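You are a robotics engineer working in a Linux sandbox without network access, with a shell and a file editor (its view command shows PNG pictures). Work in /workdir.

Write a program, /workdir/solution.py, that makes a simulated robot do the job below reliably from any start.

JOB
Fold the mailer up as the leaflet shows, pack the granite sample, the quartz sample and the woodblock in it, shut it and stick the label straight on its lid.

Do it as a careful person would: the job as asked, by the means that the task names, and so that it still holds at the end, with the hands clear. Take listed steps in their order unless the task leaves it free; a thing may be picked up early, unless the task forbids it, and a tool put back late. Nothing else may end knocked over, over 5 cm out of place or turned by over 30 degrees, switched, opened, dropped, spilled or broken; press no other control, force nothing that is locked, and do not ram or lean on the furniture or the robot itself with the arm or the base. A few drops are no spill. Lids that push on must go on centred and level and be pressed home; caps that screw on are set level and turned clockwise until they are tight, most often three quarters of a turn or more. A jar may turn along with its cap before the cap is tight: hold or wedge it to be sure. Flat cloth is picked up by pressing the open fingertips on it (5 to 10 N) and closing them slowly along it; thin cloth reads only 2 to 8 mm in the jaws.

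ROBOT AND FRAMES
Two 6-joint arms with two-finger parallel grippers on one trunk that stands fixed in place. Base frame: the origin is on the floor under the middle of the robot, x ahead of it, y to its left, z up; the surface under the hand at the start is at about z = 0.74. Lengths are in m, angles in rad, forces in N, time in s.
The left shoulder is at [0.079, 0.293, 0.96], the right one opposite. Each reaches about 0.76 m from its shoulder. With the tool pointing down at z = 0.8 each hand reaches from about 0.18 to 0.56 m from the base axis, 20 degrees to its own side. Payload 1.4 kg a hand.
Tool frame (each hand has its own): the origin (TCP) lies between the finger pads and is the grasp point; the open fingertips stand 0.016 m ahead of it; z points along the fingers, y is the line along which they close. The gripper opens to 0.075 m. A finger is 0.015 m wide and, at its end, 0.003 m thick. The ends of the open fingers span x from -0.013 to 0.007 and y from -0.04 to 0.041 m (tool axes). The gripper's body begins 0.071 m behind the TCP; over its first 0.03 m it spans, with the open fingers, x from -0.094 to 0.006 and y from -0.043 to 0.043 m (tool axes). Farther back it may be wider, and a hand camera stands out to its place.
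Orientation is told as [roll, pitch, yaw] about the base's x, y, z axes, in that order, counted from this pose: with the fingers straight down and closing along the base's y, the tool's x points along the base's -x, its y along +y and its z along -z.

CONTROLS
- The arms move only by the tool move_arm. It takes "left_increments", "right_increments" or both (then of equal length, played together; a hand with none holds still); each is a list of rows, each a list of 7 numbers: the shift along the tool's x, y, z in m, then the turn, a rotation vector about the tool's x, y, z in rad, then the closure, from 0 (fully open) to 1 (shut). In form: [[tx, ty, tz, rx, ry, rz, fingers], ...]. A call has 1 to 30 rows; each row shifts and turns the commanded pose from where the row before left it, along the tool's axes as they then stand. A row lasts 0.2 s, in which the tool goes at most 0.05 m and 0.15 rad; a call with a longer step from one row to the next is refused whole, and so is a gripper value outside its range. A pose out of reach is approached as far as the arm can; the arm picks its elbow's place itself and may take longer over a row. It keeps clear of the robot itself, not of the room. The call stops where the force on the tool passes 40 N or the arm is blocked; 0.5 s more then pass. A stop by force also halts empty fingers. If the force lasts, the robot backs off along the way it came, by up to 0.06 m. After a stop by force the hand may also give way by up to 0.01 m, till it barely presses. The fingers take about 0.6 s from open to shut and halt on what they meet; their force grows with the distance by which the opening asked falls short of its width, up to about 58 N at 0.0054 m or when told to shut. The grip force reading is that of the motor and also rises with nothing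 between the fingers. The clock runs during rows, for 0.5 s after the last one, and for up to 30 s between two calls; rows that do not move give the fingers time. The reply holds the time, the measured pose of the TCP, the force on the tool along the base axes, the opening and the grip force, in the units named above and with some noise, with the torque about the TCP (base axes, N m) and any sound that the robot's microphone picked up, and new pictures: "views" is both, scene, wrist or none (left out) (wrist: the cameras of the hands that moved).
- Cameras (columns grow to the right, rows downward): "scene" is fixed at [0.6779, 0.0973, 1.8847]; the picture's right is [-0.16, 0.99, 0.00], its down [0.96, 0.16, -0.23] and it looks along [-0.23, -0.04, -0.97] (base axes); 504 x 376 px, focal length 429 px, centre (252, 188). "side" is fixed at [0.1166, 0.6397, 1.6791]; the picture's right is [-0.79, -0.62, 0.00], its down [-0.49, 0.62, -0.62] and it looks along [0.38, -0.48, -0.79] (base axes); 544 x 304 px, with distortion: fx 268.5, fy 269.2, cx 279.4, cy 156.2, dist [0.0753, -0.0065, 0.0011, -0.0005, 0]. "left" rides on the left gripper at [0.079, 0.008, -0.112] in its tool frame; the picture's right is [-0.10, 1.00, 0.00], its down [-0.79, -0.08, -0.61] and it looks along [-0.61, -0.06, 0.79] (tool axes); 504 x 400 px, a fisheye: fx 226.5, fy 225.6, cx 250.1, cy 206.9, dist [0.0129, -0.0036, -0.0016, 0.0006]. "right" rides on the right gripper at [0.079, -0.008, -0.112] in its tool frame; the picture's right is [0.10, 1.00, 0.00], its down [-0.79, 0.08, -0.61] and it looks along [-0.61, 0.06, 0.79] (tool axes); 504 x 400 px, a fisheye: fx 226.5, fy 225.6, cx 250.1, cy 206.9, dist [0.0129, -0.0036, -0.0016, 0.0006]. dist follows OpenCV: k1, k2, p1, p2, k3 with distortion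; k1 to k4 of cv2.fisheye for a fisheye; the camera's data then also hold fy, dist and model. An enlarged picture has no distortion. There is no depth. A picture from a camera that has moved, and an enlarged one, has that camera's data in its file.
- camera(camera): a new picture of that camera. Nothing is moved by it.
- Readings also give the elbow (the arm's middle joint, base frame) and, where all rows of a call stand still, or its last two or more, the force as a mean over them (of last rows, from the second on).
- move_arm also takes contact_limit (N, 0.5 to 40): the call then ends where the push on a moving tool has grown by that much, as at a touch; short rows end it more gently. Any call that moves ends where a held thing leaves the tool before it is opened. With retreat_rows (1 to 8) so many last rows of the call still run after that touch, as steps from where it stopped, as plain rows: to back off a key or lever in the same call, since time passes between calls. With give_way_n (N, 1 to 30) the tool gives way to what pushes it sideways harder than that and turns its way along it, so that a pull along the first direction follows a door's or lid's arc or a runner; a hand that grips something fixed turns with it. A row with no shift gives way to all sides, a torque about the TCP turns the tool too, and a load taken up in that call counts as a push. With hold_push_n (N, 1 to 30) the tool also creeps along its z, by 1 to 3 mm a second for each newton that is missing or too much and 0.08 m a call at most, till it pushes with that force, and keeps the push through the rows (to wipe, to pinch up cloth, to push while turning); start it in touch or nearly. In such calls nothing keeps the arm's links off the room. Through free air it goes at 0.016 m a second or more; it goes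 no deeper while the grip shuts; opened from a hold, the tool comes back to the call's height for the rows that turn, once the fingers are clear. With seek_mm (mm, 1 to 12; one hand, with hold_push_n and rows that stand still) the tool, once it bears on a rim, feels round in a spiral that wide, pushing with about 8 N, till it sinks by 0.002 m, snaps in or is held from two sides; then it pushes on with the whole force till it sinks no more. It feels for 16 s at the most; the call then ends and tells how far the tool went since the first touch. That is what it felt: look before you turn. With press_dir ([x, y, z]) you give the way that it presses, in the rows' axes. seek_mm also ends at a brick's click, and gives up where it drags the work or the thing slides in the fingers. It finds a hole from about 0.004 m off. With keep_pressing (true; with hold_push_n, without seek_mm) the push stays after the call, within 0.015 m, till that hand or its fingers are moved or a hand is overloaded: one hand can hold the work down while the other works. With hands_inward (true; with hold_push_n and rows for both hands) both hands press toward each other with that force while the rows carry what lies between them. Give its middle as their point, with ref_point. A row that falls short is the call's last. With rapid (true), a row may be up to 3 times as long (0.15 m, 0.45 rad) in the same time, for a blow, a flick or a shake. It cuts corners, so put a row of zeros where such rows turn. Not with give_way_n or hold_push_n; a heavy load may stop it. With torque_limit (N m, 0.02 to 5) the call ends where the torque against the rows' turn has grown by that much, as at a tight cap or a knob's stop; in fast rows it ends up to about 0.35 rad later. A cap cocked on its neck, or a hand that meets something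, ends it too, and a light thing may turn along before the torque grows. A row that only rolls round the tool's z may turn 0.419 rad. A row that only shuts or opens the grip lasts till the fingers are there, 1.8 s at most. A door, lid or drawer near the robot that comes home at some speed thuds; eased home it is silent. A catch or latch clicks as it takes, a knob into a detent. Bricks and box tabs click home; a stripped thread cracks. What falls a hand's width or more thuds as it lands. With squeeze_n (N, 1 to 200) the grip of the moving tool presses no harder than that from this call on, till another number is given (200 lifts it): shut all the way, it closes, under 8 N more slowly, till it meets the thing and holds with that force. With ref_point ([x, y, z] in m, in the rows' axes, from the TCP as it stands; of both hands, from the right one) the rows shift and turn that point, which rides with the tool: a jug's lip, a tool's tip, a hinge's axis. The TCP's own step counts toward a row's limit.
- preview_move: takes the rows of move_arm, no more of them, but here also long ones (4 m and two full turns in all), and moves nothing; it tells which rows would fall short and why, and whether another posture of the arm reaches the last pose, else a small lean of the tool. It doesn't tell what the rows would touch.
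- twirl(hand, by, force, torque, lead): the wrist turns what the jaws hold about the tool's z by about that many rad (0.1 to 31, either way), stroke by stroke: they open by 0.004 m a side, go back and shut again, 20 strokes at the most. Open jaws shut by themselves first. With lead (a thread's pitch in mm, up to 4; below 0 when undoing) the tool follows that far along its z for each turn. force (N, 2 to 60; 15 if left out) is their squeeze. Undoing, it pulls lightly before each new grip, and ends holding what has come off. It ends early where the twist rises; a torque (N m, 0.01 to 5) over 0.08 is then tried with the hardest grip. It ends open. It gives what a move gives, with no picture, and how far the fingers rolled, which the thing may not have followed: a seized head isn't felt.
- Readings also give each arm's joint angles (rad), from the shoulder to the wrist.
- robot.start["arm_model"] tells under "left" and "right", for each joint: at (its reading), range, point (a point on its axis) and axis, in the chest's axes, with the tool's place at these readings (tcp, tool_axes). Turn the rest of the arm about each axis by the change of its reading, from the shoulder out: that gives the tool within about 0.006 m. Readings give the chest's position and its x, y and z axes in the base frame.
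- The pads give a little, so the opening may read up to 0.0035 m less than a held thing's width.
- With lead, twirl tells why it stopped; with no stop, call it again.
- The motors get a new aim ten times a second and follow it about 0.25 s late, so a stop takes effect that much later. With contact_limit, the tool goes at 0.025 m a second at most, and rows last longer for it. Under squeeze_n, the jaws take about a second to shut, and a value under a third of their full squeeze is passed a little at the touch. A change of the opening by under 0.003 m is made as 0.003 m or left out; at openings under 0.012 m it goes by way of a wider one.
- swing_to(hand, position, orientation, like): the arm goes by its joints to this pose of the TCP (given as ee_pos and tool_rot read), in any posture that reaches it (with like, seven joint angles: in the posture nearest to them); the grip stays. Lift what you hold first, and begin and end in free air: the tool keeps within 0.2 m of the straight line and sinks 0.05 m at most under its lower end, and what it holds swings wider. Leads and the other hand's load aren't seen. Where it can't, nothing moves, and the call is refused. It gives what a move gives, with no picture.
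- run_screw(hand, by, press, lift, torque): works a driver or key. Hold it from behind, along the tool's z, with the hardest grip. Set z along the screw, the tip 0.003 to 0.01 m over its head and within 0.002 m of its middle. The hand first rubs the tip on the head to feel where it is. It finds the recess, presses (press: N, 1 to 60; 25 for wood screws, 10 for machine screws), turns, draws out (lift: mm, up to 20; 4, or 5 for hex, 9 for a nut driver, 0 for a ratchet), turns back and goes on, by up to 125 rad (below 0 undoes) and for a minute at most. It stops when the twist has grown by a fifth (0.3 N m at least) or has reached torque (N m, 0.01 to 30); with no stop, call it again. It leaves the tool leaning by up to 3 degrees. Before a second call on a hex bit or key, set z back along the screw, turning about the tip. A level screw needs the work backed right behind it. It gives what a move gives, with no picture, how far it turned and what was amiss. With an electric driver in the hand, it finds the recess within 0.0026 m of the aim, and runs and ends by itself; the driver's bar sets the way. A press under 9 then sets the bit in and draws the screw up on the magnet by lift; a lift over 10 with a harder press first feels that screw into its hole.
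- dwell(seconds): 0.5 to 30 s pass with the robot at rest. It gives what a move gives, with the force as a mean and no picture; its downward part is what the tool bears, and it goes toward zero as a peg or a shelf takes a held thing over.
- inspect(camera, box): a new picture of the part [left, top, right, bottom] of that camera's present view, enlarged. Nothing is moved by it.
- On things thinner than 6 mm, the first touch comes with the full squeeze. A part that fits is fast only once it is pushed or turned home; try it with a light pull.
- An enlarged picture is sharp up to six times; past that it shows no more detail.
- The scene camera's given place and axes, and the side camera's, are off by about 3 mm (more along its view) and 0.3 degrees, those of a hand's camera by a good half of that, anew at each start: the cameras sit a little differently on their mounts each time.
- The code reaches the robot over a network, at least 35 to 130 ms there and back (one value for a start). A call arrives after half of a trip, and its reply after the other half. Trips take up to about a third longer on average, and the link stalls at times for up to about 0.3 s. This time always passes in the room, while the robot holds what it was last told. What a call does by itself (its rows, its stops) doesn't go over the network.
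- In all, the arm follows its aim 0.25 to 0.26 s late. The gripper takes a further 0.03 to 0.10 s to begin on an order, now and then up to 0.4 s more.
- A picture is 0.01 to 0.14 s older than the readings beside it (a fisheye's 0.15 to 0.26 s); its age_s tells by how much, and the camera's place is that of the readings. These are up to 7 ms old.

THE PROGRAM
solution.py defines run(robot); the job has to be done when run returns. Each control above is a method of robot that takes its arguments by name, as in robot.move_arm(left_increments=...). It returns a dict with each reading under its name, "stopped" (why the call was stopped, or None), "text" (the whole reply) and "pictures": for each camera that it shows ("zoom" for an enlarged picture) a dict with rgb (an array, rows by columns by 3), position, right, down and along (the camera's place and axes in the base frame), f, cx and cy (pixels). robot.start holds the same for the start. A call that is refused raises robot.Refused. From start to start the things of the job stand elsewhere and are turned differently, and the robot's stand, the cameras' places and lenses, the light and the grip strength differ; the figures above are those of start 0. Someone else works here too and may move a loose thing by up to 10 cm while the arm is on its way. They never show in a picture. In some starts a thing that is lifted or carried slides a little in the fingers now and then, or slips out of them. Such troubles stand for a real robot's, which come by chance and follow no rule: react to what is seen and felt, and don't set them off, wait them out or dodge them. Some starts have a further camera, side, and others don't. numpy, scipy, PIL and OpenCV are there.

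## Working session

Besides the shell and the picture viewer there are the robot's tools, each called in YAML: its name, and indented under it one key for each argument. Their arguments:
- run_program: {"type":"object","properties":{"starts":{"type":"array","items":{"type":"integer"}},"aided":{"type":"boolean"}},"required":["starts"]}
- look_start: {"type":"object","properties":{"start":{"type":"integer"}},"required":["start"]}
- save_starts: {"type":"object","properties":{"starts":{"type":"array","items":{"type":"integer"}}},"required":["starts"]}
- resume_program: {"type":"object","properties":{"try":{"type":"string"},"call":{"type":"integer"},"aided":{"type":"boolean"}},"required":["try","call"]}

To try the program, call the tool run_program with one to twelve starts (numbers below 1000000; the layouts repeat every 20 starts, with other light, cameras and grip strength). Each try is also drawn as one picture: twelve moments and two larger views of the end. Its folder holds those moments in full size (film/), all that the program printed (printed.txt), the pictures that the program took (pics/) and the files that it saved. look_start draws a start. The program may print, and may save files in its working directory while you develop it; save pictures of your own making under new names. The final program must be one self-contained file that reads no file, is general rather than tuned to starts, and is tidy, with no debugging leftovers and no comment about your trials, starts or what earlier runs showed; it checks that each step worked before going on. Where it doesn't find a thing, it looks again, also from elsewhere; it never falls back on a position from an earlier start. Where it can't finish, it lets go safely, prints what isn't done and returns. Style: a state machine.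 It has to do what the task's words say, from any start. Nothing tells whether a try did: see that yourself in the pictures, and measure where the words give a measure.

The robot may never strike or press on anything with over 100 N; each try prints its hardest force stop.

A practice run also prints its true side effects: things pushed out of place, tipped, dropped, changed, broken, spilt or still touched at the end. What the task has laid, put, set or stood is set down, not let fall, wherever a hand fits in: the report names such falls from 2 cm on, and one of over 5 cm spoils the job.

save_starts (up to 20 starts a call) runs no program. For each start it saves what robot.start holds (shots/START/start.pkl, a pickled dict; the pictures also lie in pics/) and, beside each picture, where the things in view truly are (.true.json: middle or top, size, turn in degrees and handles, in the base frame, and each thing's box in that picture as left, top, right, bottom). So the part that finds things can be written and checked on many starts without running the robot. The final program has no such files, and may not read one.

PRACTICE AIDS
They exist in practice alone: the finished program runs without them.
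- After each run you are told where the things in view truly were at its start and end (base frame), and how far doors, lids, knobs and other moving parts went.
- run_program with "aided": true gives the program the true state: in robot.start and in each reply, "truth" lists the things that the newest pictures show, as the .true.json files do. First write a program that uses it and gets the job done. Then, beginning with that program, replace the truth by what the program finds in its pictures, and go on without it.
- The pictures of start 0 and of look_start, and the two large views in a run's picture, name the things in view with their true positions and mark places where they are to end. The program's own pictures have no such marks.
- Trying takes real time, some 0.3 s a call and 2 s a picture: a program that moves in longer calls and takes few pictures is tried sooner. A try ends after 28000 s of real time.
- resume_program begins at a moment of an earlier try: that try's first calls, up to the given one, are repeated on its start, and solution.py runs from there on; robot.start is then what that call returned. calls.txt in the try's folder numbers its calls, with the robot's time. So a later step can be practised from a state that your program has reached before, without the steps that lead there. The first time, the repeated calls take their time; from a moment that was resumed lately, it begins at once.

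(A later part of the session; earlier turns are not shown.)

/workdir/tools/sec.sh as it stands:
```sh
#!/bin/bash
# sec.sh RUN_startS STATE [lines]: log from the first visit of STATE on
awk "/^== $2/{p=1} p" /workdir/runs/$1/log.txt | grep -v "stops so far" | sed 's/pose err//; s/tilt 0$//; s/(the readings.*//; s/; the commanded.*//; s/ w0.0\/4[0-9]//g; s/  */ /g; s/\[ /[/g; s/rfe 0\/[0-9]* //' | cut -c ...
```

```bash
cd /workdir; tools/sec.sh 061_start68 shut 34 200 | tail -22; echo; tools/sec.sh 061_start62 shut 60 220 | tail -n +13; echo;  tools/sec.sh 061_start64 shut 60 220 | tail -n +14; cat src/k_label.py; cat tools/see.py
```

```text
 TEXT #430 stopped in row 3 (right hand): the held thing left the tool
pushed 59 3.7 #433 t776 r [40 -46 89] d[-4 -4 4] F[0 3 -5] w41.9/1 | fron=90 lid=60 tuck=100 lw=95 rfe=90 rbe=90 ro=90 rt=93 ri=86 rw=98 | [-0.7 -5.9 1.7] 0.1 
pushed 65 3.6 #437 t778 r [40 -48 82] d[-6 3 11] F[-1 3 -7] w42.1/2 | fron=91 lid=61 tuck=100 lw=95 rfe=90 rbe=90 ro=90 rt=93 ri=86 rw=98 | [0.1 -9. 1.7] 0.1 
pushed 70 4.5 #439 t780 r [40 -51 75] d[-8 9 18] F[-2 2 -10] w42.1/3 | fron=91 back=91 lid=61 tuck=101 rfe=90 rbe=90 ro=90 rt=93 ri=86 rw=98 | [1.9 -11.1 1.7] 0.1 
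opened #442 t782 r [40 -32 83] d[4 3 -5] F[0 -2 -4] w48.3/1 | fron=90 lid=84 tuck=64 lt=91 rfe=90 rbe=90 ro=90 rt=93 ri=86 rw=98 | [-4.6 -4.6 1.7] 1.1 
pressed #445 t784 r [40 -36 68] d[4 3 7] F[-3 2 -15] w51.1/0 | fron=91 lid=87 tuck=46 lt=91 rfe=90 rbe=90 ro=90 rt=93 ri=86 rw=98 | [-4.6 -4.6 1.7] 1.1 
 look #448 right n=202 lid 54/? tuck 88/55 rt 90/93 [-2.2 1.1 2.1] 0.3 
shut #449 t788 r [127 -54 130] d[7 -4 -4] F[0 0 0] w51.3/0 | tuck=55 lfe=90 lo=90 lt=91 lw=95 rfe=90 ro=90 rt=93 ri=86 rw=98 | [-2.2 1.1 2.1] 0.3 
TROUBLE the lid panel is folded by 54 degrees only
failed #451 t788 r [127 -54 130] d[7 -4 -4] F[0 0 0] w51.3/0 | tuck=55 lfe=90 lo=90 lt=91 lw=95 rfe=90 ro=90 rt=93 ri=86 rw=98 | [-2.2 1.1 2.1] 0.3 
 look #458 None n=188 tuck 88/55 [-5.8 -0.8 2.1] 0.9 
== shut #458 t798
 look #460 right n=203 lid 98/52 tuck 88/55 rt 90/93 [-2.6 3.1 1.8] 0.5 
over #462 t805 r [40 -52 44] d[-2 15 11] F[-1 1 -1] w75.0/0 | fron=91 back=91 lid=84 tuck=69 rfe=90 rbe=90 ro=90 rt=93 ri=87 rw=97 | [29.5 -28.9 1.8] -4.5 
pushed #465 t809 r [40 -34 15] d[-13 22 23] F[0 1 -1] w75.0/0 | fron=91 back=91 lid=83 tuck=75 rfe=90 rbe=90 ro=90 rt=93 ri=87 rw=97 | [40.3 -48.6 1.8] -12.5 
pushed 107 2.6 #468 t811 r [40 -33 7] d[-17 30 31] F[-1 3 -6] w75.0/0 | fron=91 back=91 lid=83 tuck=77 rfe=90 rbe=90 ro=90 rt=93 ri=87 rw=97 | [43. -54.8 1.8] -13.5 
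pushed 17 5.5 #470 t814 r [40 -11 152] d[10 -37 -22] F[0 0 0] w46.7/0 | fron=91 lid=52 tuck=67 lw=95 rfe=90 rbe=90 ro=90 rt=93 ri=87 rw=97 | [42.9 -55.8 1.8] -13.5 
pushed 26 2.3 #472 t815 r [40 -23 140] d[9 -9 -15] F[0 0 0] w46.7/0 | fron=91 back=91 lid=52 tuck=67 rfe=90 rbe=90 ro=90 rt=93 ri=87 rw=97 | [42.9 -55.8 1.8] -13.5 
pushed 35 1.3 #474 t817 r [40 -33 127] d[9 -2 -12] F[-2 2 1] w46.7/0 | fron=91 back=91 lid=52 tuck=67 rfe=90 rbe=90 ro=90 rt=93 ri=87 rw=97 | [42.9 -55.8 1.8] -13.5 
pushed 44 1.0 #477 t818 r [40 -40 112] d[6 5 -5] F[1 0 0] w46.7/0 | fron=91 back=91 lid=52 tuck=67 rfe=90 rbe=90 ro=90 rt=93 ri=87 rw=97 | [42.9 -55.8 1.8] -13.5 
pushed 52 1.3 #479 t820 r [40 -43 99] d[7 6 -3] F[-1 0 0] w46.7/0 | fron=91 back=91 lid=54 tuck=67 rfe=90 rbe=90 ro=90 rt=93 ri=87 rw=97 | [42.9 -55.8 1.8] -13.5 
pushed 59 1.6 #481 t821 r [40 -46 89] d[7 6 -1] F[1 0 0] w43.7/0 | fron=91 back=91 lid=56 tuck=67 rfe=90 rbe=90 ro=90 rt=93 ri=87 rw=97 | [42.9 -55.8 1.8] -13.5 

pushed 65 4.3 #420 t771 r [40 -48 82] d[2 -4 -7] F[0 0 -3] w44.0/3 | fron=90 lid=71 tuck=104 lt=93 rfe=90 rbe=90 ro=90 rt=90 ri=89 rw=96 | [-0.4 0.9 0.3] -0.0 
pushed 70 3.6 #422 t772 r [40 -51 75] d[0 -4 -3] F[1 2 -4] w43.8/2 | fron=90 back=91 lid=74 tuck=103 rfe=90 rbe=90 ro=90 rt=90 ri=89 rw=96 | [-0.4 0.9 0.3] -0.0 
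opened #425 t775 r [40 -32 83] d[5 -4 -8] F[1 -2 -2] w49.7/1 | fron=89 lid=86 tuck=94 lt=93 rfe=90 rbe=90 ro=90 rt=90 ri=89 rw=96 | [-1.3 3.9 0.3] 1.0 
pressed #428 t777 r [40 -36 68] d[5 0 0] F[-1 0 -12] w49.5/0 | fron=89 lid=91 tuck=88 lt=93 rfe=90 rbe=90 ro=90 rt=90 ri=89 rw=96 | [-1.3 3.9 0.3] 1.0 
 look #431 right n=182 lid 93/? lt 90/93 [-3.4 3.5 0.2] -0.8 
shut #432 t781 r [133 -46 130] d[5 -4 -4] F[1 -1 0] w49.7/0 | lfe=90 lo=90 lt=93 li=87 lw=95 rfe=90 ro=90 rt=90 ri=89 rw=96 | [-3.4 3.5 0.2] -0.8 
== take_label #434 t782
 stock #439 [] -1,-1,0 [-3.4 3.5 0.2] -0.8 
label seen [-1.9 -5.2 -0.5] 0.90 #447 t804 r [312 126 125] d[0 1 1] F[0 0 -1] w23.8/0 | | label [309. 197.5 75.3] yaw 1.8 tilt 0 size [0.06, 0.08, 0.0]
before 25 0 35 #449 t806 r [311 144 67] d[0 0 0] F[0 1 -1] w23.8/0 | | label [309. 197.5 75.3] yaw 1.8 tilt 0 size [0.06, 0.08, 0.0]
under #452 t809 r [310 170 67] d[-1 1 0] F[0 1 -1] w23.8/0 | | label [309. 197.5 75.3] yaw 1.8 tilt 0 size [0.06, 0.08, 0.0]
pinched #455 t812 r [311 169 75] d[1 2 5] F[0 -2 0] w0.2/57 | | label [309. 198.5 81.3] yaw 1.8 tilt 1 size [0.06, 0.08, 0.0]
peeling #458 t814 r [310 172 95] d[1 -2 -3] F[0 -1 0] w0.2/57 | | label [309. 196.5 87.3] yaw 1.8 tilt 17 size [0.06, 0.08, 0.0]
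peeled, left on feeder 0.43 #462 t817 r [310 184 160] d[0 2 2] F[0 0 1] w0.2/58 | | label [307.1 207.5 149.3] yaw 2.8 tilt 30 size [0.06, 0.08, 0.0]
== lay_label #464 t819
 look #466 right n=153 [2.1 2.5 0.3] -0.6 
label sighted [19. 15.8 -4.9] 0.60 #468 t825 r [16 -11 119] d[1 -1 -2] F[0 0 0] w0.2/57 | | label [17.9 5.3 98.2] yaw 0.6 tilt 40 size [0.06, 0.08, 0.0]
touched #470 t828 r [21 -18 93] d[2 0 -1] F[0 0 0] w0.2/57 | | label [23.9 4.3 82.2] yaw -0.4 tilt 22 size [0.06, 0.08, 0.0]
laid #473 t831 r [21 -23 73] d[1 1 1] F[-1 0 -1] w0.2/57 | | label [22.9 2.3 72.2] yaw -0.4 tilt 1 size [0.06, 0.08, 0.0]
held #479 t840 r [21 -23 73] d[1 1 1] F[0 -1 0] w0.2/57 l [21 26 67] d[1 -2 3] F[0 1 -8] | | label [22.9 2.3 72.2] yaw -0.4 tilt 2 size [0.06, 0.08, 0.0]
opened #483 t842 r [21 -23 73] d[2 0 -1] F[1 -1 2] w7.3/0 l [21 26 67] d[1 -2 3] F[0 0 -8] | | label [22.9 1.3 70.2] yaw -0.4 tilt 2 size [0.06, 0.08, 0.0]
withdrawn #486 t845 r [21 -53 73] d[3 0 -2] F[1 0 0] w7.3/0 l [21 26 67] d[1 -2 3] F[1 0 -9] | | label [22.9 0.3 64.2] yaw -0.4 tilt 2 size [0.06, 0.08, 0.0]
== rub #489 t848
rubbed #496 t864 r [22 -54 67] d[-1 3 1] F[1 -2 -2] l [-70 2 66] d[-3 0 2] F[1 2 -20] | | label [22.9 0.3 64.2] yaw -0.4 tilt 2 size [0.06, 0.08, 0.0]
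rubbed #501 t873 r [39 -55 67] d[0 4 -1] F[-1 -2 -2] l [-70 2 66] d[-2 -1 1] F[2 3 -20] | | label [23.9 0.3 64.2] yaw -0.4 tilt 2 size [0.06, 0.08, 0.0]
rubbed #506 t883 r [3 -54 67] d[-1 3 0] F[1 -2 -3] l [-70 2 66] d[-1 0 2] F[0 2 -19] | | label [23.9 0.3 64.2] yaw -0.4 tilt 2 size [0.06, 0.08, 0.0]
== check #509 t891
 look #510 None n=330 lid 95/? [0.1 1.4 0.5] -0.6 
label sighted [25.6 1.6 -0.3] 0.99 #512 t891 r [511 -189 190] d[1 0 1] F[1 0 0] w7.9/0 | | label [25.9 1.4 64. ] yaw -0.4 tilt 2 size [0.06, 0.08, 0.0]
end #513 t891 r [511 -189 190] d[1 0 1] F[1 0 0] w7.9/0 | | label [25.9 1.4 64. ] yaw -0.4 tilt 2 size [0.06, 0.08, 0.0]

pushed 70 3.1 #440 t781 r [40 -51 75] d[0 -4 -3] F[0 3 -3] w42.1/2 | fron=90 back=91 lid=74 tuck=102 rfe=90 rbe=90 ro=90 rt=83 ri=96 rw=99 | [-2.4 -0.5 0.5] -1.4 
opened #443 t784 r [40 -32 83] d[4 -4 -8] F[0 0 -2] w51.3/1 | fron=89 lid=86 tuck=93 lt=92 rfe=90 rbe=90 ro=90 rt=83 ri=96 rw=99 | [-3.4 1.5 0.5] -0.4 
pressed #446 t786 r [40 -36 68] d[3 0 1] F[-2 1 -14] w51.1/0 | fron=89 lid=91 tuck=88 lt=92 rfe=90 rbe=90 ro=90 rt=83 ri=96 rw=99 | [-3.4 1.5 0.5] -0.4 
 look #449 right n=257 lid 94/? lw 95/91 rt 90/83 ri 90/96 rw 95/99 [-4.2 3.3 0.8] -0.3 
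shut #450 t790 r [131 -52 130] d[2 -2 -3] F[0 0 0] w51.1/0 | lfe=90 lo=90 lt=92 lw=91 rfe=90 rbe=90 ro=90 rt=83 ri=96 rw=99 | [-4.2 3.3 0.8] -0.3 
== take_label #452 t791
 stock #456 [] 2,-0,1 [-4.2 3.3 0.8] -0.3 
label seen [0.6 -4.2 0.9] 0.78 #464 t812 r [475 172 125] d[4 0 0] F[0 1 -1] w23.4/0 | | label [446.2 234. 74.7] yaw 23.3 tilt 0 size [0.06, 0.08, 0.0]
before 25 20 40 #467 t815 r [468 189 66] d[0 2 1] F[0 1 -1] w23.4/0 | | label [446.2 234. 74.7] yaw 23.3 tilt 0 size [0.06, 0.08, 0.0]
under #470 t817 r [458 211 65] d[0 1 1] F[0 1 -1] w23.4/0 | | label [446.2 234. 74.7] yaw 23.3 tilt 0 size [0.06, 0.08, 0.0]
pinched #473 t820 r [458 210 74] d[1 3 8] F[0 0 -1] w0.4/60 | | label [446.3 236. 80.7] yaw 26.3 tilt 0 size [0.06, 0.08, 0.0]
peeling #476 t822 r [457 212 94] d[-1 -2 -3] F[0 0 -1] w0.4/59 | | label [445.2 233. 85.7] yaw 25.3 tilt 13 size [0.06, 0.08, 0.0]
peeled, left on feeder 0.00 #480 t825 r [452 223 159] d[-1 0 2] F[0 0 0] w0.4/59 | | label [442.5 242.1 145.7] yaw 25.3 tilt 30 size [0.06, 0.08, 0.0]
== lay_label #482 t827
 look #485 right n=171 rt 90/83 ri 90/96 rw 95/99 [1.7 3.3 0.8] 1.3 
label sighted [19.6 14.8 1.8] 0.60 #487 t836 r [16 -9 123] d[1 -2 -2] F[0 0 0] w0.4/59 | | label [19.8 4.4 99.7] yaw -0.3 tilt 45 size [0.06, 0.08, 0.0]
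touched #489 t839 r [21 -15 99] d[1 -2 -2] F[0 0 -1] w0.4/59 | | label [24.9 6.2 83.7] yaw -1.3 tilt 26 size [0.06, 0.08, 0.0]
laid #492 t842 r [21 -22 74] d[1 0 1] F[0 0 -1] w0.4/59 | | label [24.7 3.2 71.7] yaw -1.3 tilt 2 size [0.06, 0.08, 0.0]
held #498 t851 r [21 -22 74] d[1 -1 1] F[0 -1 0] w0.4/59 l [22 25 67] d[0 0 0] F[0 0 -7] | | label [25.7 2.1 71.7] yaw -0.3 tilt 2 size [0.06, 0.08, 0.0]
opened #502 t852 r [21 -22 74] d[0 0 -1] F[-1 1 0] w8.3/0 l [22 25 67] d[0 -1 0] F[0 1 -7] | | label [25.6 1.1 70.7] yaw -0.3 tilt 2 size [0.06, 0.08, 0.0]
withdrawn #505 t855 r [21 -52 74] d[2 -2 -1] F[1 0 0] w8.3/0 l [22 25 67] d[0 -1 0] F[0 0 -6] | | label [25.5 -0.9 64.7] yaw -0.3 tilt 2 size [0.06, 0.08, 0.0]
== rub #508 t858
rubbed #515 t873 r [22 -54 67] d[-3 1 0] F[0 -1 -2] l [-70 3 66] d[-2 -1 0] F[1 2 -18] | | label [25.5 -0.9 63.7] yaw -0.3 tilt 2 size [0.06, 0.08, 0.0]
rubbed #520 t883 r [40 -54 67] d[-2 -1 -1] F[0 0 -2] l [-70 3 66] d[-2 -1 -1] F[1 2 -18] | | label [26.5 -1. 63.7] yaw -1.3 tilt 2 size [0.06, 0.08, 0.0]
rubbed #525 t893 r [4 -55 67] d[-2 1 0] F[0 -1 -2] l [-70 3 66] d[-3 -1 -1] F[1 2 -18] | | label [26.5 -1. 63.7] yaw -1.3 tilt 2 size [0.06, 0.08, 0.0]
== check #528 t901
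 look #529 None n=372 lid 85/? lw 95/91 [0.3 -1. 0.8] 0.6 
label sighted [26.5 5.5 0. ] 0.95 #531 t901 r [494 -196 190] d[-1 2 1] F[1 0 -1] w7.9/0 | | label [26.9 4.7 63.7] yaw -0.6 tilt 2 size [0.06, 0.08, 0.0]
end #532 t901 r [494 -196 190] d[-1 2 1] F[1 0 -1] w7.9/0 | | label [26.9 4.7 63.7] yaw -0.6 tilt 2 size [0.06, 0.08, 0.0]


LABEL_BERTH = 22
PINCHED = 14


def pincers(heading, pitch, spin):
    """The tool pointing so many degrees below level, jaws one above the other, and turned by `spin` in their plane."""
    return tool(heading, 90 - pitch) @ rot(EZ, -math.pi / 2) @ rot(EY, math.radians(spin))


class Labelling(Closing):
    """The states that take the label and stick it on."""

    def label_grip(self, label):
        """The pitch at the feeder, the spin and the pitch over the lid that leave the arm most room."""
        arm, ahead = self.arms["right"], ahead_of(label)
        edge = np.r_[label[:2], LABEL_LEVEL] - 0.04 * ahead
        boxes = [Box((0.6, 0, 0), (1, 2, 0.2), TABLE - 0.2), feeder_boxes(label + 0.012 * ahead)[0]]

        def room(places, heading, spin):
            return max((min(0.02, *(arm.leeway(dict(at=at, tool=pincers(heading, pitch, spin), pad=1, gap=0.02), boxes)
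                                    for at in places)) - 2e-4 * pitch, pitch) for pitch in range(25, 61, 5))

        options = []
        for spin in range(-30, 31, 10):
            taking = room([edge + 0.014 * (ahead - EZ), edge - 0.012 * (ahead + EZ), edge + 0.05 * EZ], math.degrees(label[2]), spin)
            laying = room([self.mailer.at(LABEL_BERTH, v, z) for v, z in ((-10, 115), (-25, 68), (-55, 72))],
                          math.degrees(self.mailer.yaw) + 90, spin)
            options.append((min(taking[0], laying[0]) + 0.3 * (taking[0] + laying[0]) - 1e-4 * abs(spin), taking[1], spin, laying[1]))
        return max(options)[1:]

    def take_label(self):
        self.hand = "right"
        self.take_stock()
        arm, label = self.arms["right"], fit_label(self.look_over(np.r_[self.label[:2], LABEL_LEVEL], 0.11)[1], self.label)[0]
        pitch, self.spin, self.pitch = self.label_grip(label)
        ahead = ahead_of(label)
        edge = np.r_[label[:2], LABEL_LEVEL] - 0.04 * ahead
        below = PINCHED * math.tan(math.radians(pitch)) + 2
        pose = pincers(math.degrees(label[2]), pitch, self.spin)

        def place(depth, height):
            return edge + (depth * ahead + height * EZ) * MM

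        gap = min((below + 12) / cos_sin(pitch)[0], 70)
        self.rig.go({"right": [dict(at=place(-30, 50), tool=pose, gap=gap * MM, pad=1)]}, rest=2)
        seen, clearness = fit_label(self.rig.look("right"), label)
        self.note("label seen %s %.2f" % ((seen - label) * (1000, 1000, 57.3), clearness), ("label",))
        if clearness < 0.3 or np.linalg.norm(seen[:2] - label[:2]) > 0.015:
            raise Trouble("the label is no longer where it was")
        self.rig.go({"right": [dict(at=place(-12, 30)), dict(at=place(-12, -below), pace=0.012)]}, rest=2)
        self.note("before %s %s %s" % (pitch, self.spin, self.pitch), ("right", "label"))
        edge -= arm.tip - arm.aim["at"]
        self.rig.go({"right": [dict(at=place(PINCHED, -below), pace=0.005)]}, rest=2)
        self.note("under", ("right", "label"))
        self.rig.go({"right": [dict(at=place(PINCHED - 1, 0), gap=0.0, rows=8)]}, rest=3, squeeze_n=200)
        self.note("pinched", ("right", "label"))
        self.rig.go({"right": [dict(at=place(PINCHED + 2, 20), pace=0.005)]}, rest=1)
        self.note("peeling", ("right", "label"))
        self.rig.go({"right": [dict(at=place(PINCHED + 14, 50), pace=0.006), dict(at=place(PINCHED + 14, 85), pace=0.01)]}, rest=2)
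        self.note("peeled, left on feeder %.2f" % fit_label(self.rig.look("right"), label)[1], ("right", "label"))
        return "lay_label"

    def sight_label(self, v, z):
        """The label as the scene camera finds it on or over the lid: u, v and turn in the mailer's frame."""
        expected = self.mailer.at(LABEL_BERTH, v, z)
        heading = self.mailer.yaw + math.pi / 2
        seen, clearness = fit_label(self.rig.overview(expected, 0.13), np.r_[expected[:2], heading], expected[2])
        place = *((seen - self.mailer.p)[:2] @ self.mailer.R[:2, :2] / MM), math.degrees(seen[2] - heading)
        self.note("label sighted %s %.2f" % (np.array(place), clearness), ("scene",))
        return place

    def lay_label(self):
        self.hand = "right"
        free, pose = 80 - PINCHED, pincers(0, self.pitch, self.spin)

        def tips(angle, above=0.0):
            c, s = cos_sin(angle)
            return np.array([LABEL_BERTH, 42 - free * c, 66 + free * s + above])

        self.work([dict(at=tips(self.pitch, 50), tool=pose, pace=15), dict(at=tips(self.pitch, 15), pace=10)], rest=2)
        self.observe("right")
        self.sight_label(*(tips(self.pitch, 15)[1:] + (42, 81)) / 2)
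        miss = self.place_of("right") - self.aim_of("right")
        self.work([dict(at=tips(self.pitch, 0) - miss, pace=4), dict(at=tips(self.pitch - 12) - miss, pace=4)], rest=2)
        self.note("touched", ("right", "side"))
        self.work([dict(at=tips(a) - miss) for a in sweep(self.pitch - 12, 5, 3)], rest=2)
        self.note("laid", ("right", "side", "scene"))
        self.work(helper=[dict(at=(-40, 25, 130), tool=(-78, 31, -18), gap=0, pad=0)])
        self.press_on("left", (LABEL_BERTH, 24, 68), 6, (-78, 31, -18))
        self.note("held", ("right", "left", "side"))
        self.work([dict(gap=8, rows=3)], rest=1)
        self.note("opened", ("right", "side"))
        self.work([dict(at=tips(5) - miss + (0, -30, 0), pace=4)], rest=1)
        self.note("withdrawn", ("right", "side"))
        self.work([dict(at=(90, -60, 130))], self.lift_off("left", 100), rest=1)
        return "rub"

    def rub(self):
        """The label is rubbed down in three strokes, from the end that already sticks."""
        self.hand, pose = "right", (20, 38, 0)
        self.work([dict(at=(70, -10, 120), tool=pose, gap=0, pad=0)], [dict(at=(-72, 0, 100), tool=(-30, 30, -25))])
        self.press_on("left", (-72, 0, 67), 16, (-30, 30, -25))
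        for u in LABEL_BERTH + np.array([0, 19, -17]):
            self.press_on("right", (u, 42, 69), 3, pose)
            u, v, z = self.aim_of("right")
            self.work([dict(push=(0, -1.5, -3)), dict(at=(u, v - 97, z - 1), pace=7)], [dict(push=(0, 2.5, -16))], rest=1)
            self.note("rubbed")
            self.work(self.lift_off("right", 88), [dict(push=(0, 0, -16))])
        self.park(*SIDE)
        return "check"

    def check(self):
        self.observe(expect={"lid": (91, 65)})
        self.require("lid", 80)
        u, v, turn = self.sight_label(0, 66)
        self.note("end", ("side", "scene"))
        if abs(turn) > 8 or math.hypot(u - LABEL_BERTH, v) > 18:
            raise Trouble("the label does not sit straight in its place")
"""see.py cols scale RUN:n,n,.. [RUN:n..] -> view/a.png (pictures by call number)"""
exec(open('/workdir/tools/common.py').read())
cols,scale=int(sys.argv[1]),float(sys.argv[2]);ims=[]
for a in sys.argv[3:]:
    run,ns=a.split(':');tr=trace(run)
    for n in ns.split(','):
        over=n.endswith('o');r=tr[int(n.rstrip('o'))]
        im=overlay(placed(r),Mailer(*r['mailer']),1,allrim=True) if over else Image.open(r['file']).convert('RGB')
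        if r['cams'][0] in SIDE: im=im.rotate(180)
        im=im.resize((int(im.width*scale),int(im.height*scale)),Image.BICUBIC);ImageDraw.Draw(im).text((3,3),'%s #%s %s'%(run,n,r['opts'].get('camera')),fill=(255,255,0));ims.append(im)
W,H=max(i.width for i in ims),max(i.height for i in ims)
M=Image.new('RGB',(W*min(cols,len(ims)),H*-(-len(ims)//cols)))
for k,im in enumerate(ims): M.paste(im,(k%cols*W,k//cols*H))
M.save('/workdir/view/a.png')
```

```bash
cd /workdir; python3 tools/see.py 3 1.0 061_start61:395,396,398,399 061_start62:395,396,398,399 061_start68:410; ls runs/061_start62 runs/061_start62/film
```

```text
runs/061_start62:
calls.txt
film
film.png
log.txt
pics
printed.txt
solution.py
state_007_calibrate.pkl
state_040_plan.pkl
state_046_clear.pkl
state_047_to_middle.pkl
state_056_start_front.pkl
state_074_front_wall.pkl
state_092_front_wall.pkl
state_117_ears.pkl
state_140_ears.pkl
state_163_sides.pkl
state_180_sides.pkl
state_197_to_last_place.pkl
state_205_nudge_front.pkl
state_214_back_wall.pkl
state_236_first_side.pkl
state_261_second_side.pkl
state_276_pack.pkl
state_293_pack.pkl
state_310_pack.pkl
state_320_pack.pkl
state_337_pack.pkl
state_342_wings.pkl
state_362_wings.pkl
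state_381_tuck.pkl
state_391_shut.pkl
state_434_take_label.pkl
state_464_lay_label.pkl
state_489_rub.pkl
state_509_check.pkl
state_515_None.pkl
trace.pkl

runs/061_start62/film:
00_0s.png
01_24s.png
02_71s.png
03_109s.png
04_157s.png
05_262s.png
06_368s.png
07_538s.png
08_593s.png
09_701s.png
10_796s.png
11_893s.png
```

View /workdir/view/a.png

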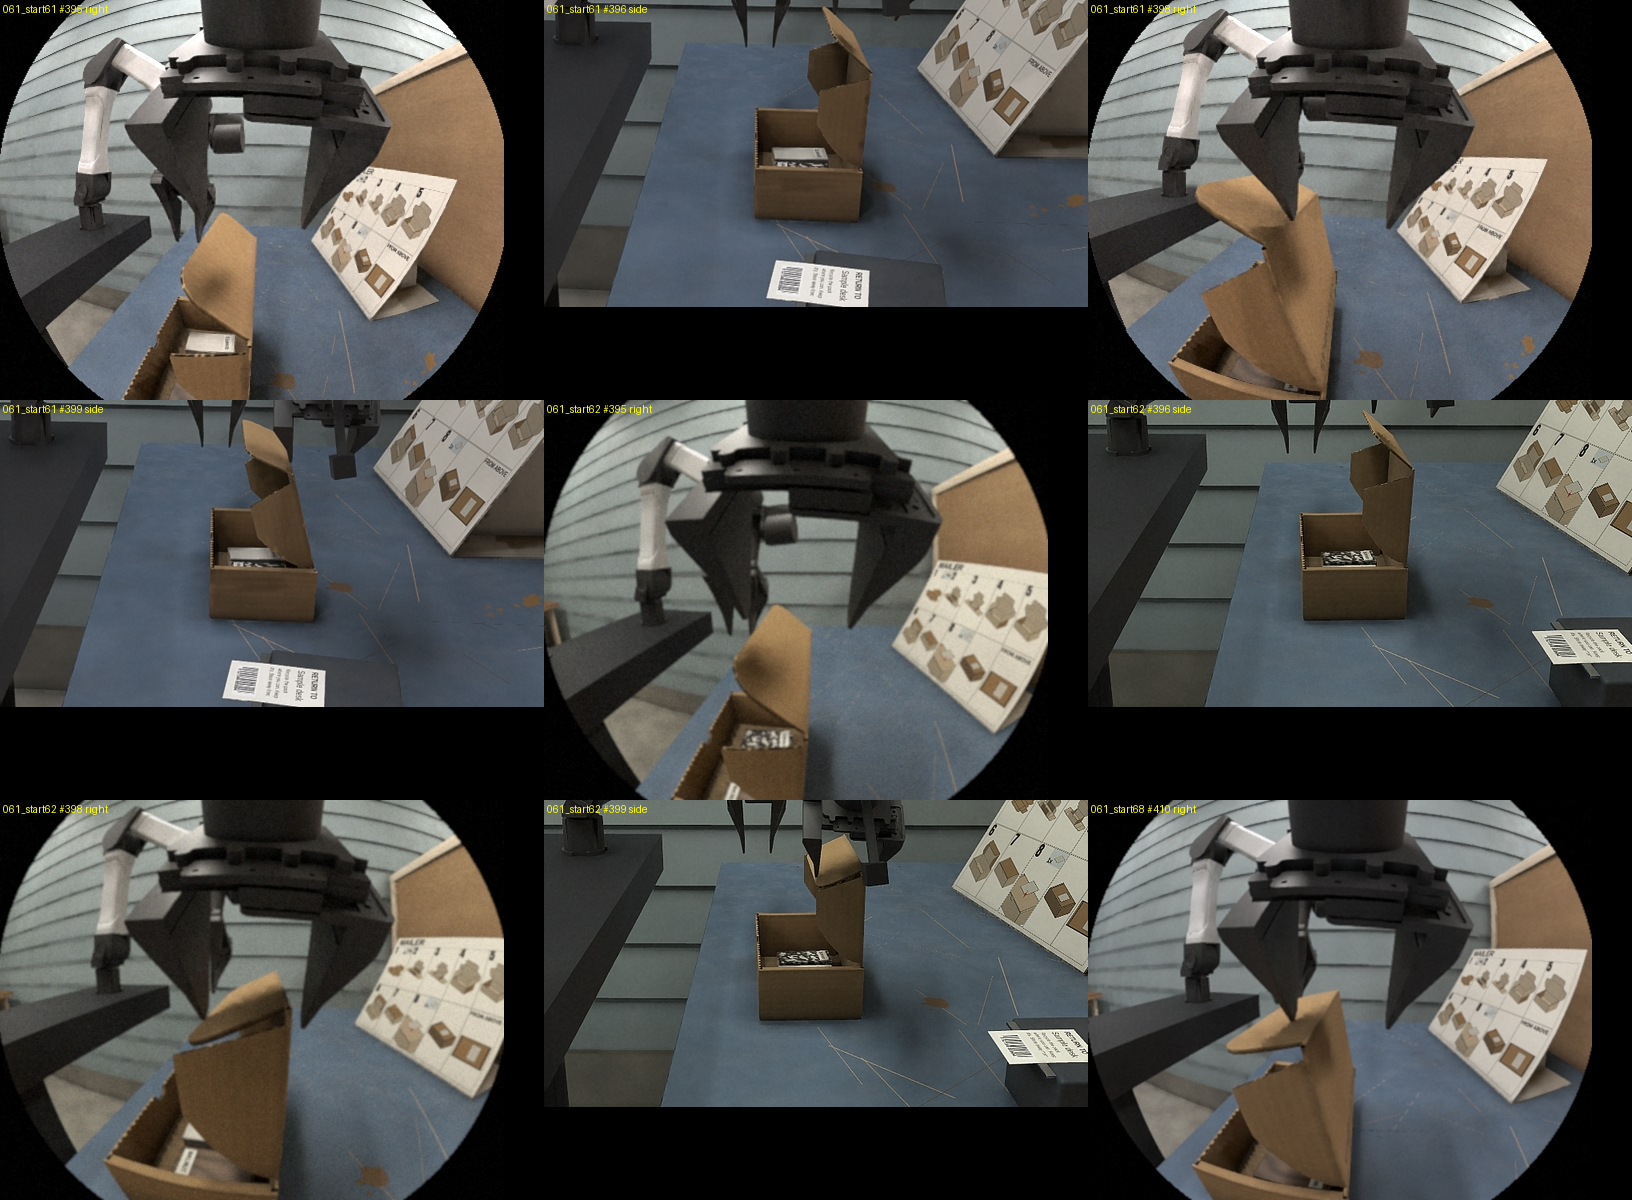

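```bash
cd /workdir; tools/sec.sh 061_start70 start_front 42 200; echo; tools/sec.sh 061_start62 front_wall 20 200; echo; tools/sec.sh 061_start68 front_wall 22 200
```

```text
== start_front #119 t208
== front_wall #120 t209
 look #123 right n=154 [-0.9 0.3 1.1] -0.2 
hold l [37 30 5] d[-2 1 4] F[0 0 -23]
 TEXT #126 stopped in row 23 (left hand): the force on the tool passed its limit at 40 N 
TROUBLE a move was stopped on its way
failed #128 t224 r [86 -102 13] d[0 0 0] F[-1 1 0] w56.8/0 | fron=8 | [-2.9 -6.1 0.1] -1.2 
 look #136 None n=573 [0. 0.3 1.2] -0.4 
== start_front #136 t237
== front_wall #137 t239
 look #140 right n=279 [-0.3 1.8 0.9] -0.4 
hold l [37 30 5] d[1 -2 4] F[1 1 -23]
 TEXT #143 stopped in row 18 (left hand): the force on the tool passed its limit at 40 N 
TROUBLE a move was stopped on its way
failed #145 t254 r [88 -104 9] d[0 1 0] F[0 1 0] w61.2/0 | fron=8 | [-0.9 -1.3 0.9] -1.4 
 look #153 None n=563 [-0.4 0. 0.1] 0.1 
 look #155 right n=492 [-2.4 2.4 -0.1] 0.2 
slid r [152 -38 4] d[-16 6 1] F[2 -5 -10] w0.0/37 l [-59 -16 4] d[-1 -13 1] F[-2 -3 -12]
 look #161 right n=428 [-2.3 0.2 0.4] -0.0 
 stroke (0.386 0.127 -93) -> (0.357 0.130 -98) miss [-2.2 3.2] 2.0
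== start_front #161 t283
== front_wall #162 t284
 look #165 right n=173 [-0.9 0.3 -0.1] -0.2 
hold l [37 30 5] d[-1 -1 4] F[2 0 -24]
 TEXT #168 stopped in row 19 (left hand): the force on the tool passed its limit at 40 N 
TROUBLE a move was stopped on its way
failed #170 t299 r [88 -100 13] d[0 0 0] F[0 1 0] w60.6/0 | fron=8 | [-2.3 -4.8 -0.1] -2.2 
 look #178 None n=573 [0.3 0.2 1.1] 0.2 

== front_wall #74 t123
hold l [37 30 5] d[0 0 2] F[1 -1 -23]
 TEXT #77 stopped in row 18 (left hand): the force on the tool passed its limit at 40 N 
TROUBLE a move was stopped on its way
failed #79 t132 r [78 -104 22] d[0 1 0] F[0 1 0] w54.3/0 | fron=19 rfe=15 | [0.1 -3.7 1. ] -1.4 
 look #87 None n=570 [-0.4 0.2 1.6] -0.2 
== start_front #87 t144
 look #90 right n=274 [-1.7 -1.4 0.9] -0.2 
== front_wall #92 t153
 look #95 right n=305 [1.7 1.5 1.6] -0.3 
hold l [37 30 5] d[-1 -1 2] F[2 0 -21]
caught #99 t167 r [79 -95 37] d[-5 9 -1] F[2 3 3] w38.5/2 l [37 30 5] d[-2 -3 1] F[0 -3 -21] | fron=58 rfe=15 | [1.7 1.5 1.6] -0.3 
forced 4.7 #102 t170 r [80 -48 49] d[-2 -5 1] F[-1 7 -3] w26.8/3 l [37 30 5] d[-2 -1 2] F[1 -3 -13] | fron=99 rfe=14 | [1.7 1.5 1.6] -0.3 
forced 5.8 #104 t172 r [80 -46 49] d[-3 -6 2] F[0 8 -3] w27.1/3 l [37 30 5] d[-2 -1 2] F[1 -4 -12] | fron=101 rfe=14 | [1.7 1.5 0.6] -0.3 
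forced 7.1 #106 t173 r [80 -45 48] d[-3 -2 3] F[0 7 -2] w27.1/3 l [37 30 5] d[-2 0 3] F[1 -5 -13] | fron=106 rfe=13 ro=-2 rt=2 | [1.7 1.5 0.6] -0.3 
forced 7.8 #108 t175 r [80 -41 47] d[-3 1 3] F[0 8 -3] w27.1/3 l [37 30 5] d[-2 -1 4] F[2 -5 -13] | fron=115 lo=1 rfe=12 ro=-4 rt=4 | [1.7 1.5 -0.4] -0.3 tilt 1
forced 8.1 #110 t176 r [80 -34 44] d[0 10 1] F[1 4 -1] w26.8/2 l [37 30 5] d[-2 -2 3] F[1 -6 -12] | fron=128 rfe=1 rt=1 | [1.6 -0.5 1.6] -1.3 
folded #113 t194 r [80 -16 30] d[0 2 5] F[-1 5 -8] w26.6/1 l [37 30 5] d[-1 -3 2] F[1 -1 -18] | fron=144 lfe=-20 rfe=-20 rt=1 | [1.6 -0.5 1.6] -1.3 
 look #115 right n=356 fron 79/86 rfe -1/-2 [0.6 0.6 0.9] -0.2 
== ears #117 t201

== front_wall #91 t154
hold l [37 30 5] d[0 -2 2] F[0 0 -20] w0.0/39
 TEXT #94 stopped in row 16 (left hand): the force on the tool passed its limit at 40 N 
TROUBLE a move was stopped on its way
failed #96 t163 r [83 -103 18] d[0 0 0] F[0 1 0] w60.5/0 | fron=13 rfe=12 | [0.3 -2.7 1.9] -0.8 
 look #104 None n=572 [0.5 -0.3 2. ] 0.3 
== start_front #104 t176
 look #107 right n=287 [-1.1 -1.7 0.7] 0.4 
== front_wall #109 t184
 look #112 right n=305 [0.8 1.7 2.1] 0.4 
hold l [37 30 5] d[-1 0 3] F[0 0 -22] w0.0/38
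caught #116 t198 r [79 -96 39] d[-4 6 -1] F[2 1 2] w38.9/2 l [37 30 5] d[-3 -2 2] F[1 -4 -22] w0.0/39 | fron=54 rfe=12 | [0.8 1.7 2.1] -0.6 
forced 5.1 #119 t202 r [80 -50 50] d[-2 -2 -1] F[0 6 -1] w26.5/3 l [37 30 5] d[-3 0 1] F[2 -3 -13] w0.0/39 | fron=100 rfe=12 | [0.8 1.7 2.1] -0.6 
forced 5.7 #121 t203 r [80 -45 49] d[-2 -6 0] F[0 7 -2] w26.5/3 l [37 30 5] d[-2 0 2] F[1 -4 -13] w0.0/39 | fron=101 rfe=11 | [0.8 1.7 1.1] -0.6 
forced 7.1 #123 t205 r [80 -44 48] d[-2 -3 0] F[0 7 -2] w26.5/3 l [37 30 5] d[-3 0 2] F[2 -4 -13] w0.0/39 | fron=106 rfe=10 ro=-1 rt=1 | [0.8 1.7 1.1] -0.6 
forced 7.9 #125 t206 r [80 -41 47] d[-2 -2 1] F[0 8 -1] w26.7/3 l [37 30 5] d[-2 -1 3] F[1 -5 -13] w0.0/39 | fron=114 rfe=10 ro=-3 rt=2 | [0.8 1.7 0.1] -0.6 tilt 1
forced 8.5 #127 t208 r [80 -36 45] d[1 8 -1] F[1 5 -1] w26.2/2 l [37 30 5] d[-3 -2 2] F[2 -6 -13] w0.0/38 | fron=127 rfe=1 rt=1 | [-0.3 -0.2 2.1] -1.6 
folded #130 t225 r [80 -16 30] d[0 -1 4] F[-1 5 -8] w26.2/2 l [37 30 5] d[-1 -1 2] F[1 -1 -19] w0.0/39 | fron=144 lfe=-20 rfe=-20 rt=1 | [-0.3 -0.2 2.1] -1.6 
 look #132 right n=357 fron 80/86 rfe -1/-4 [-0.3 1.3 1.9] -0.6 
== ears #134 t233
 look #136 right n=403 fron 80/86 lfe 0/-8 [1.1 4.3 0.9] -0.6 
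hold l [-60 25 6] d[-2 0 2] F[1 1 -23] w0.0/39
```

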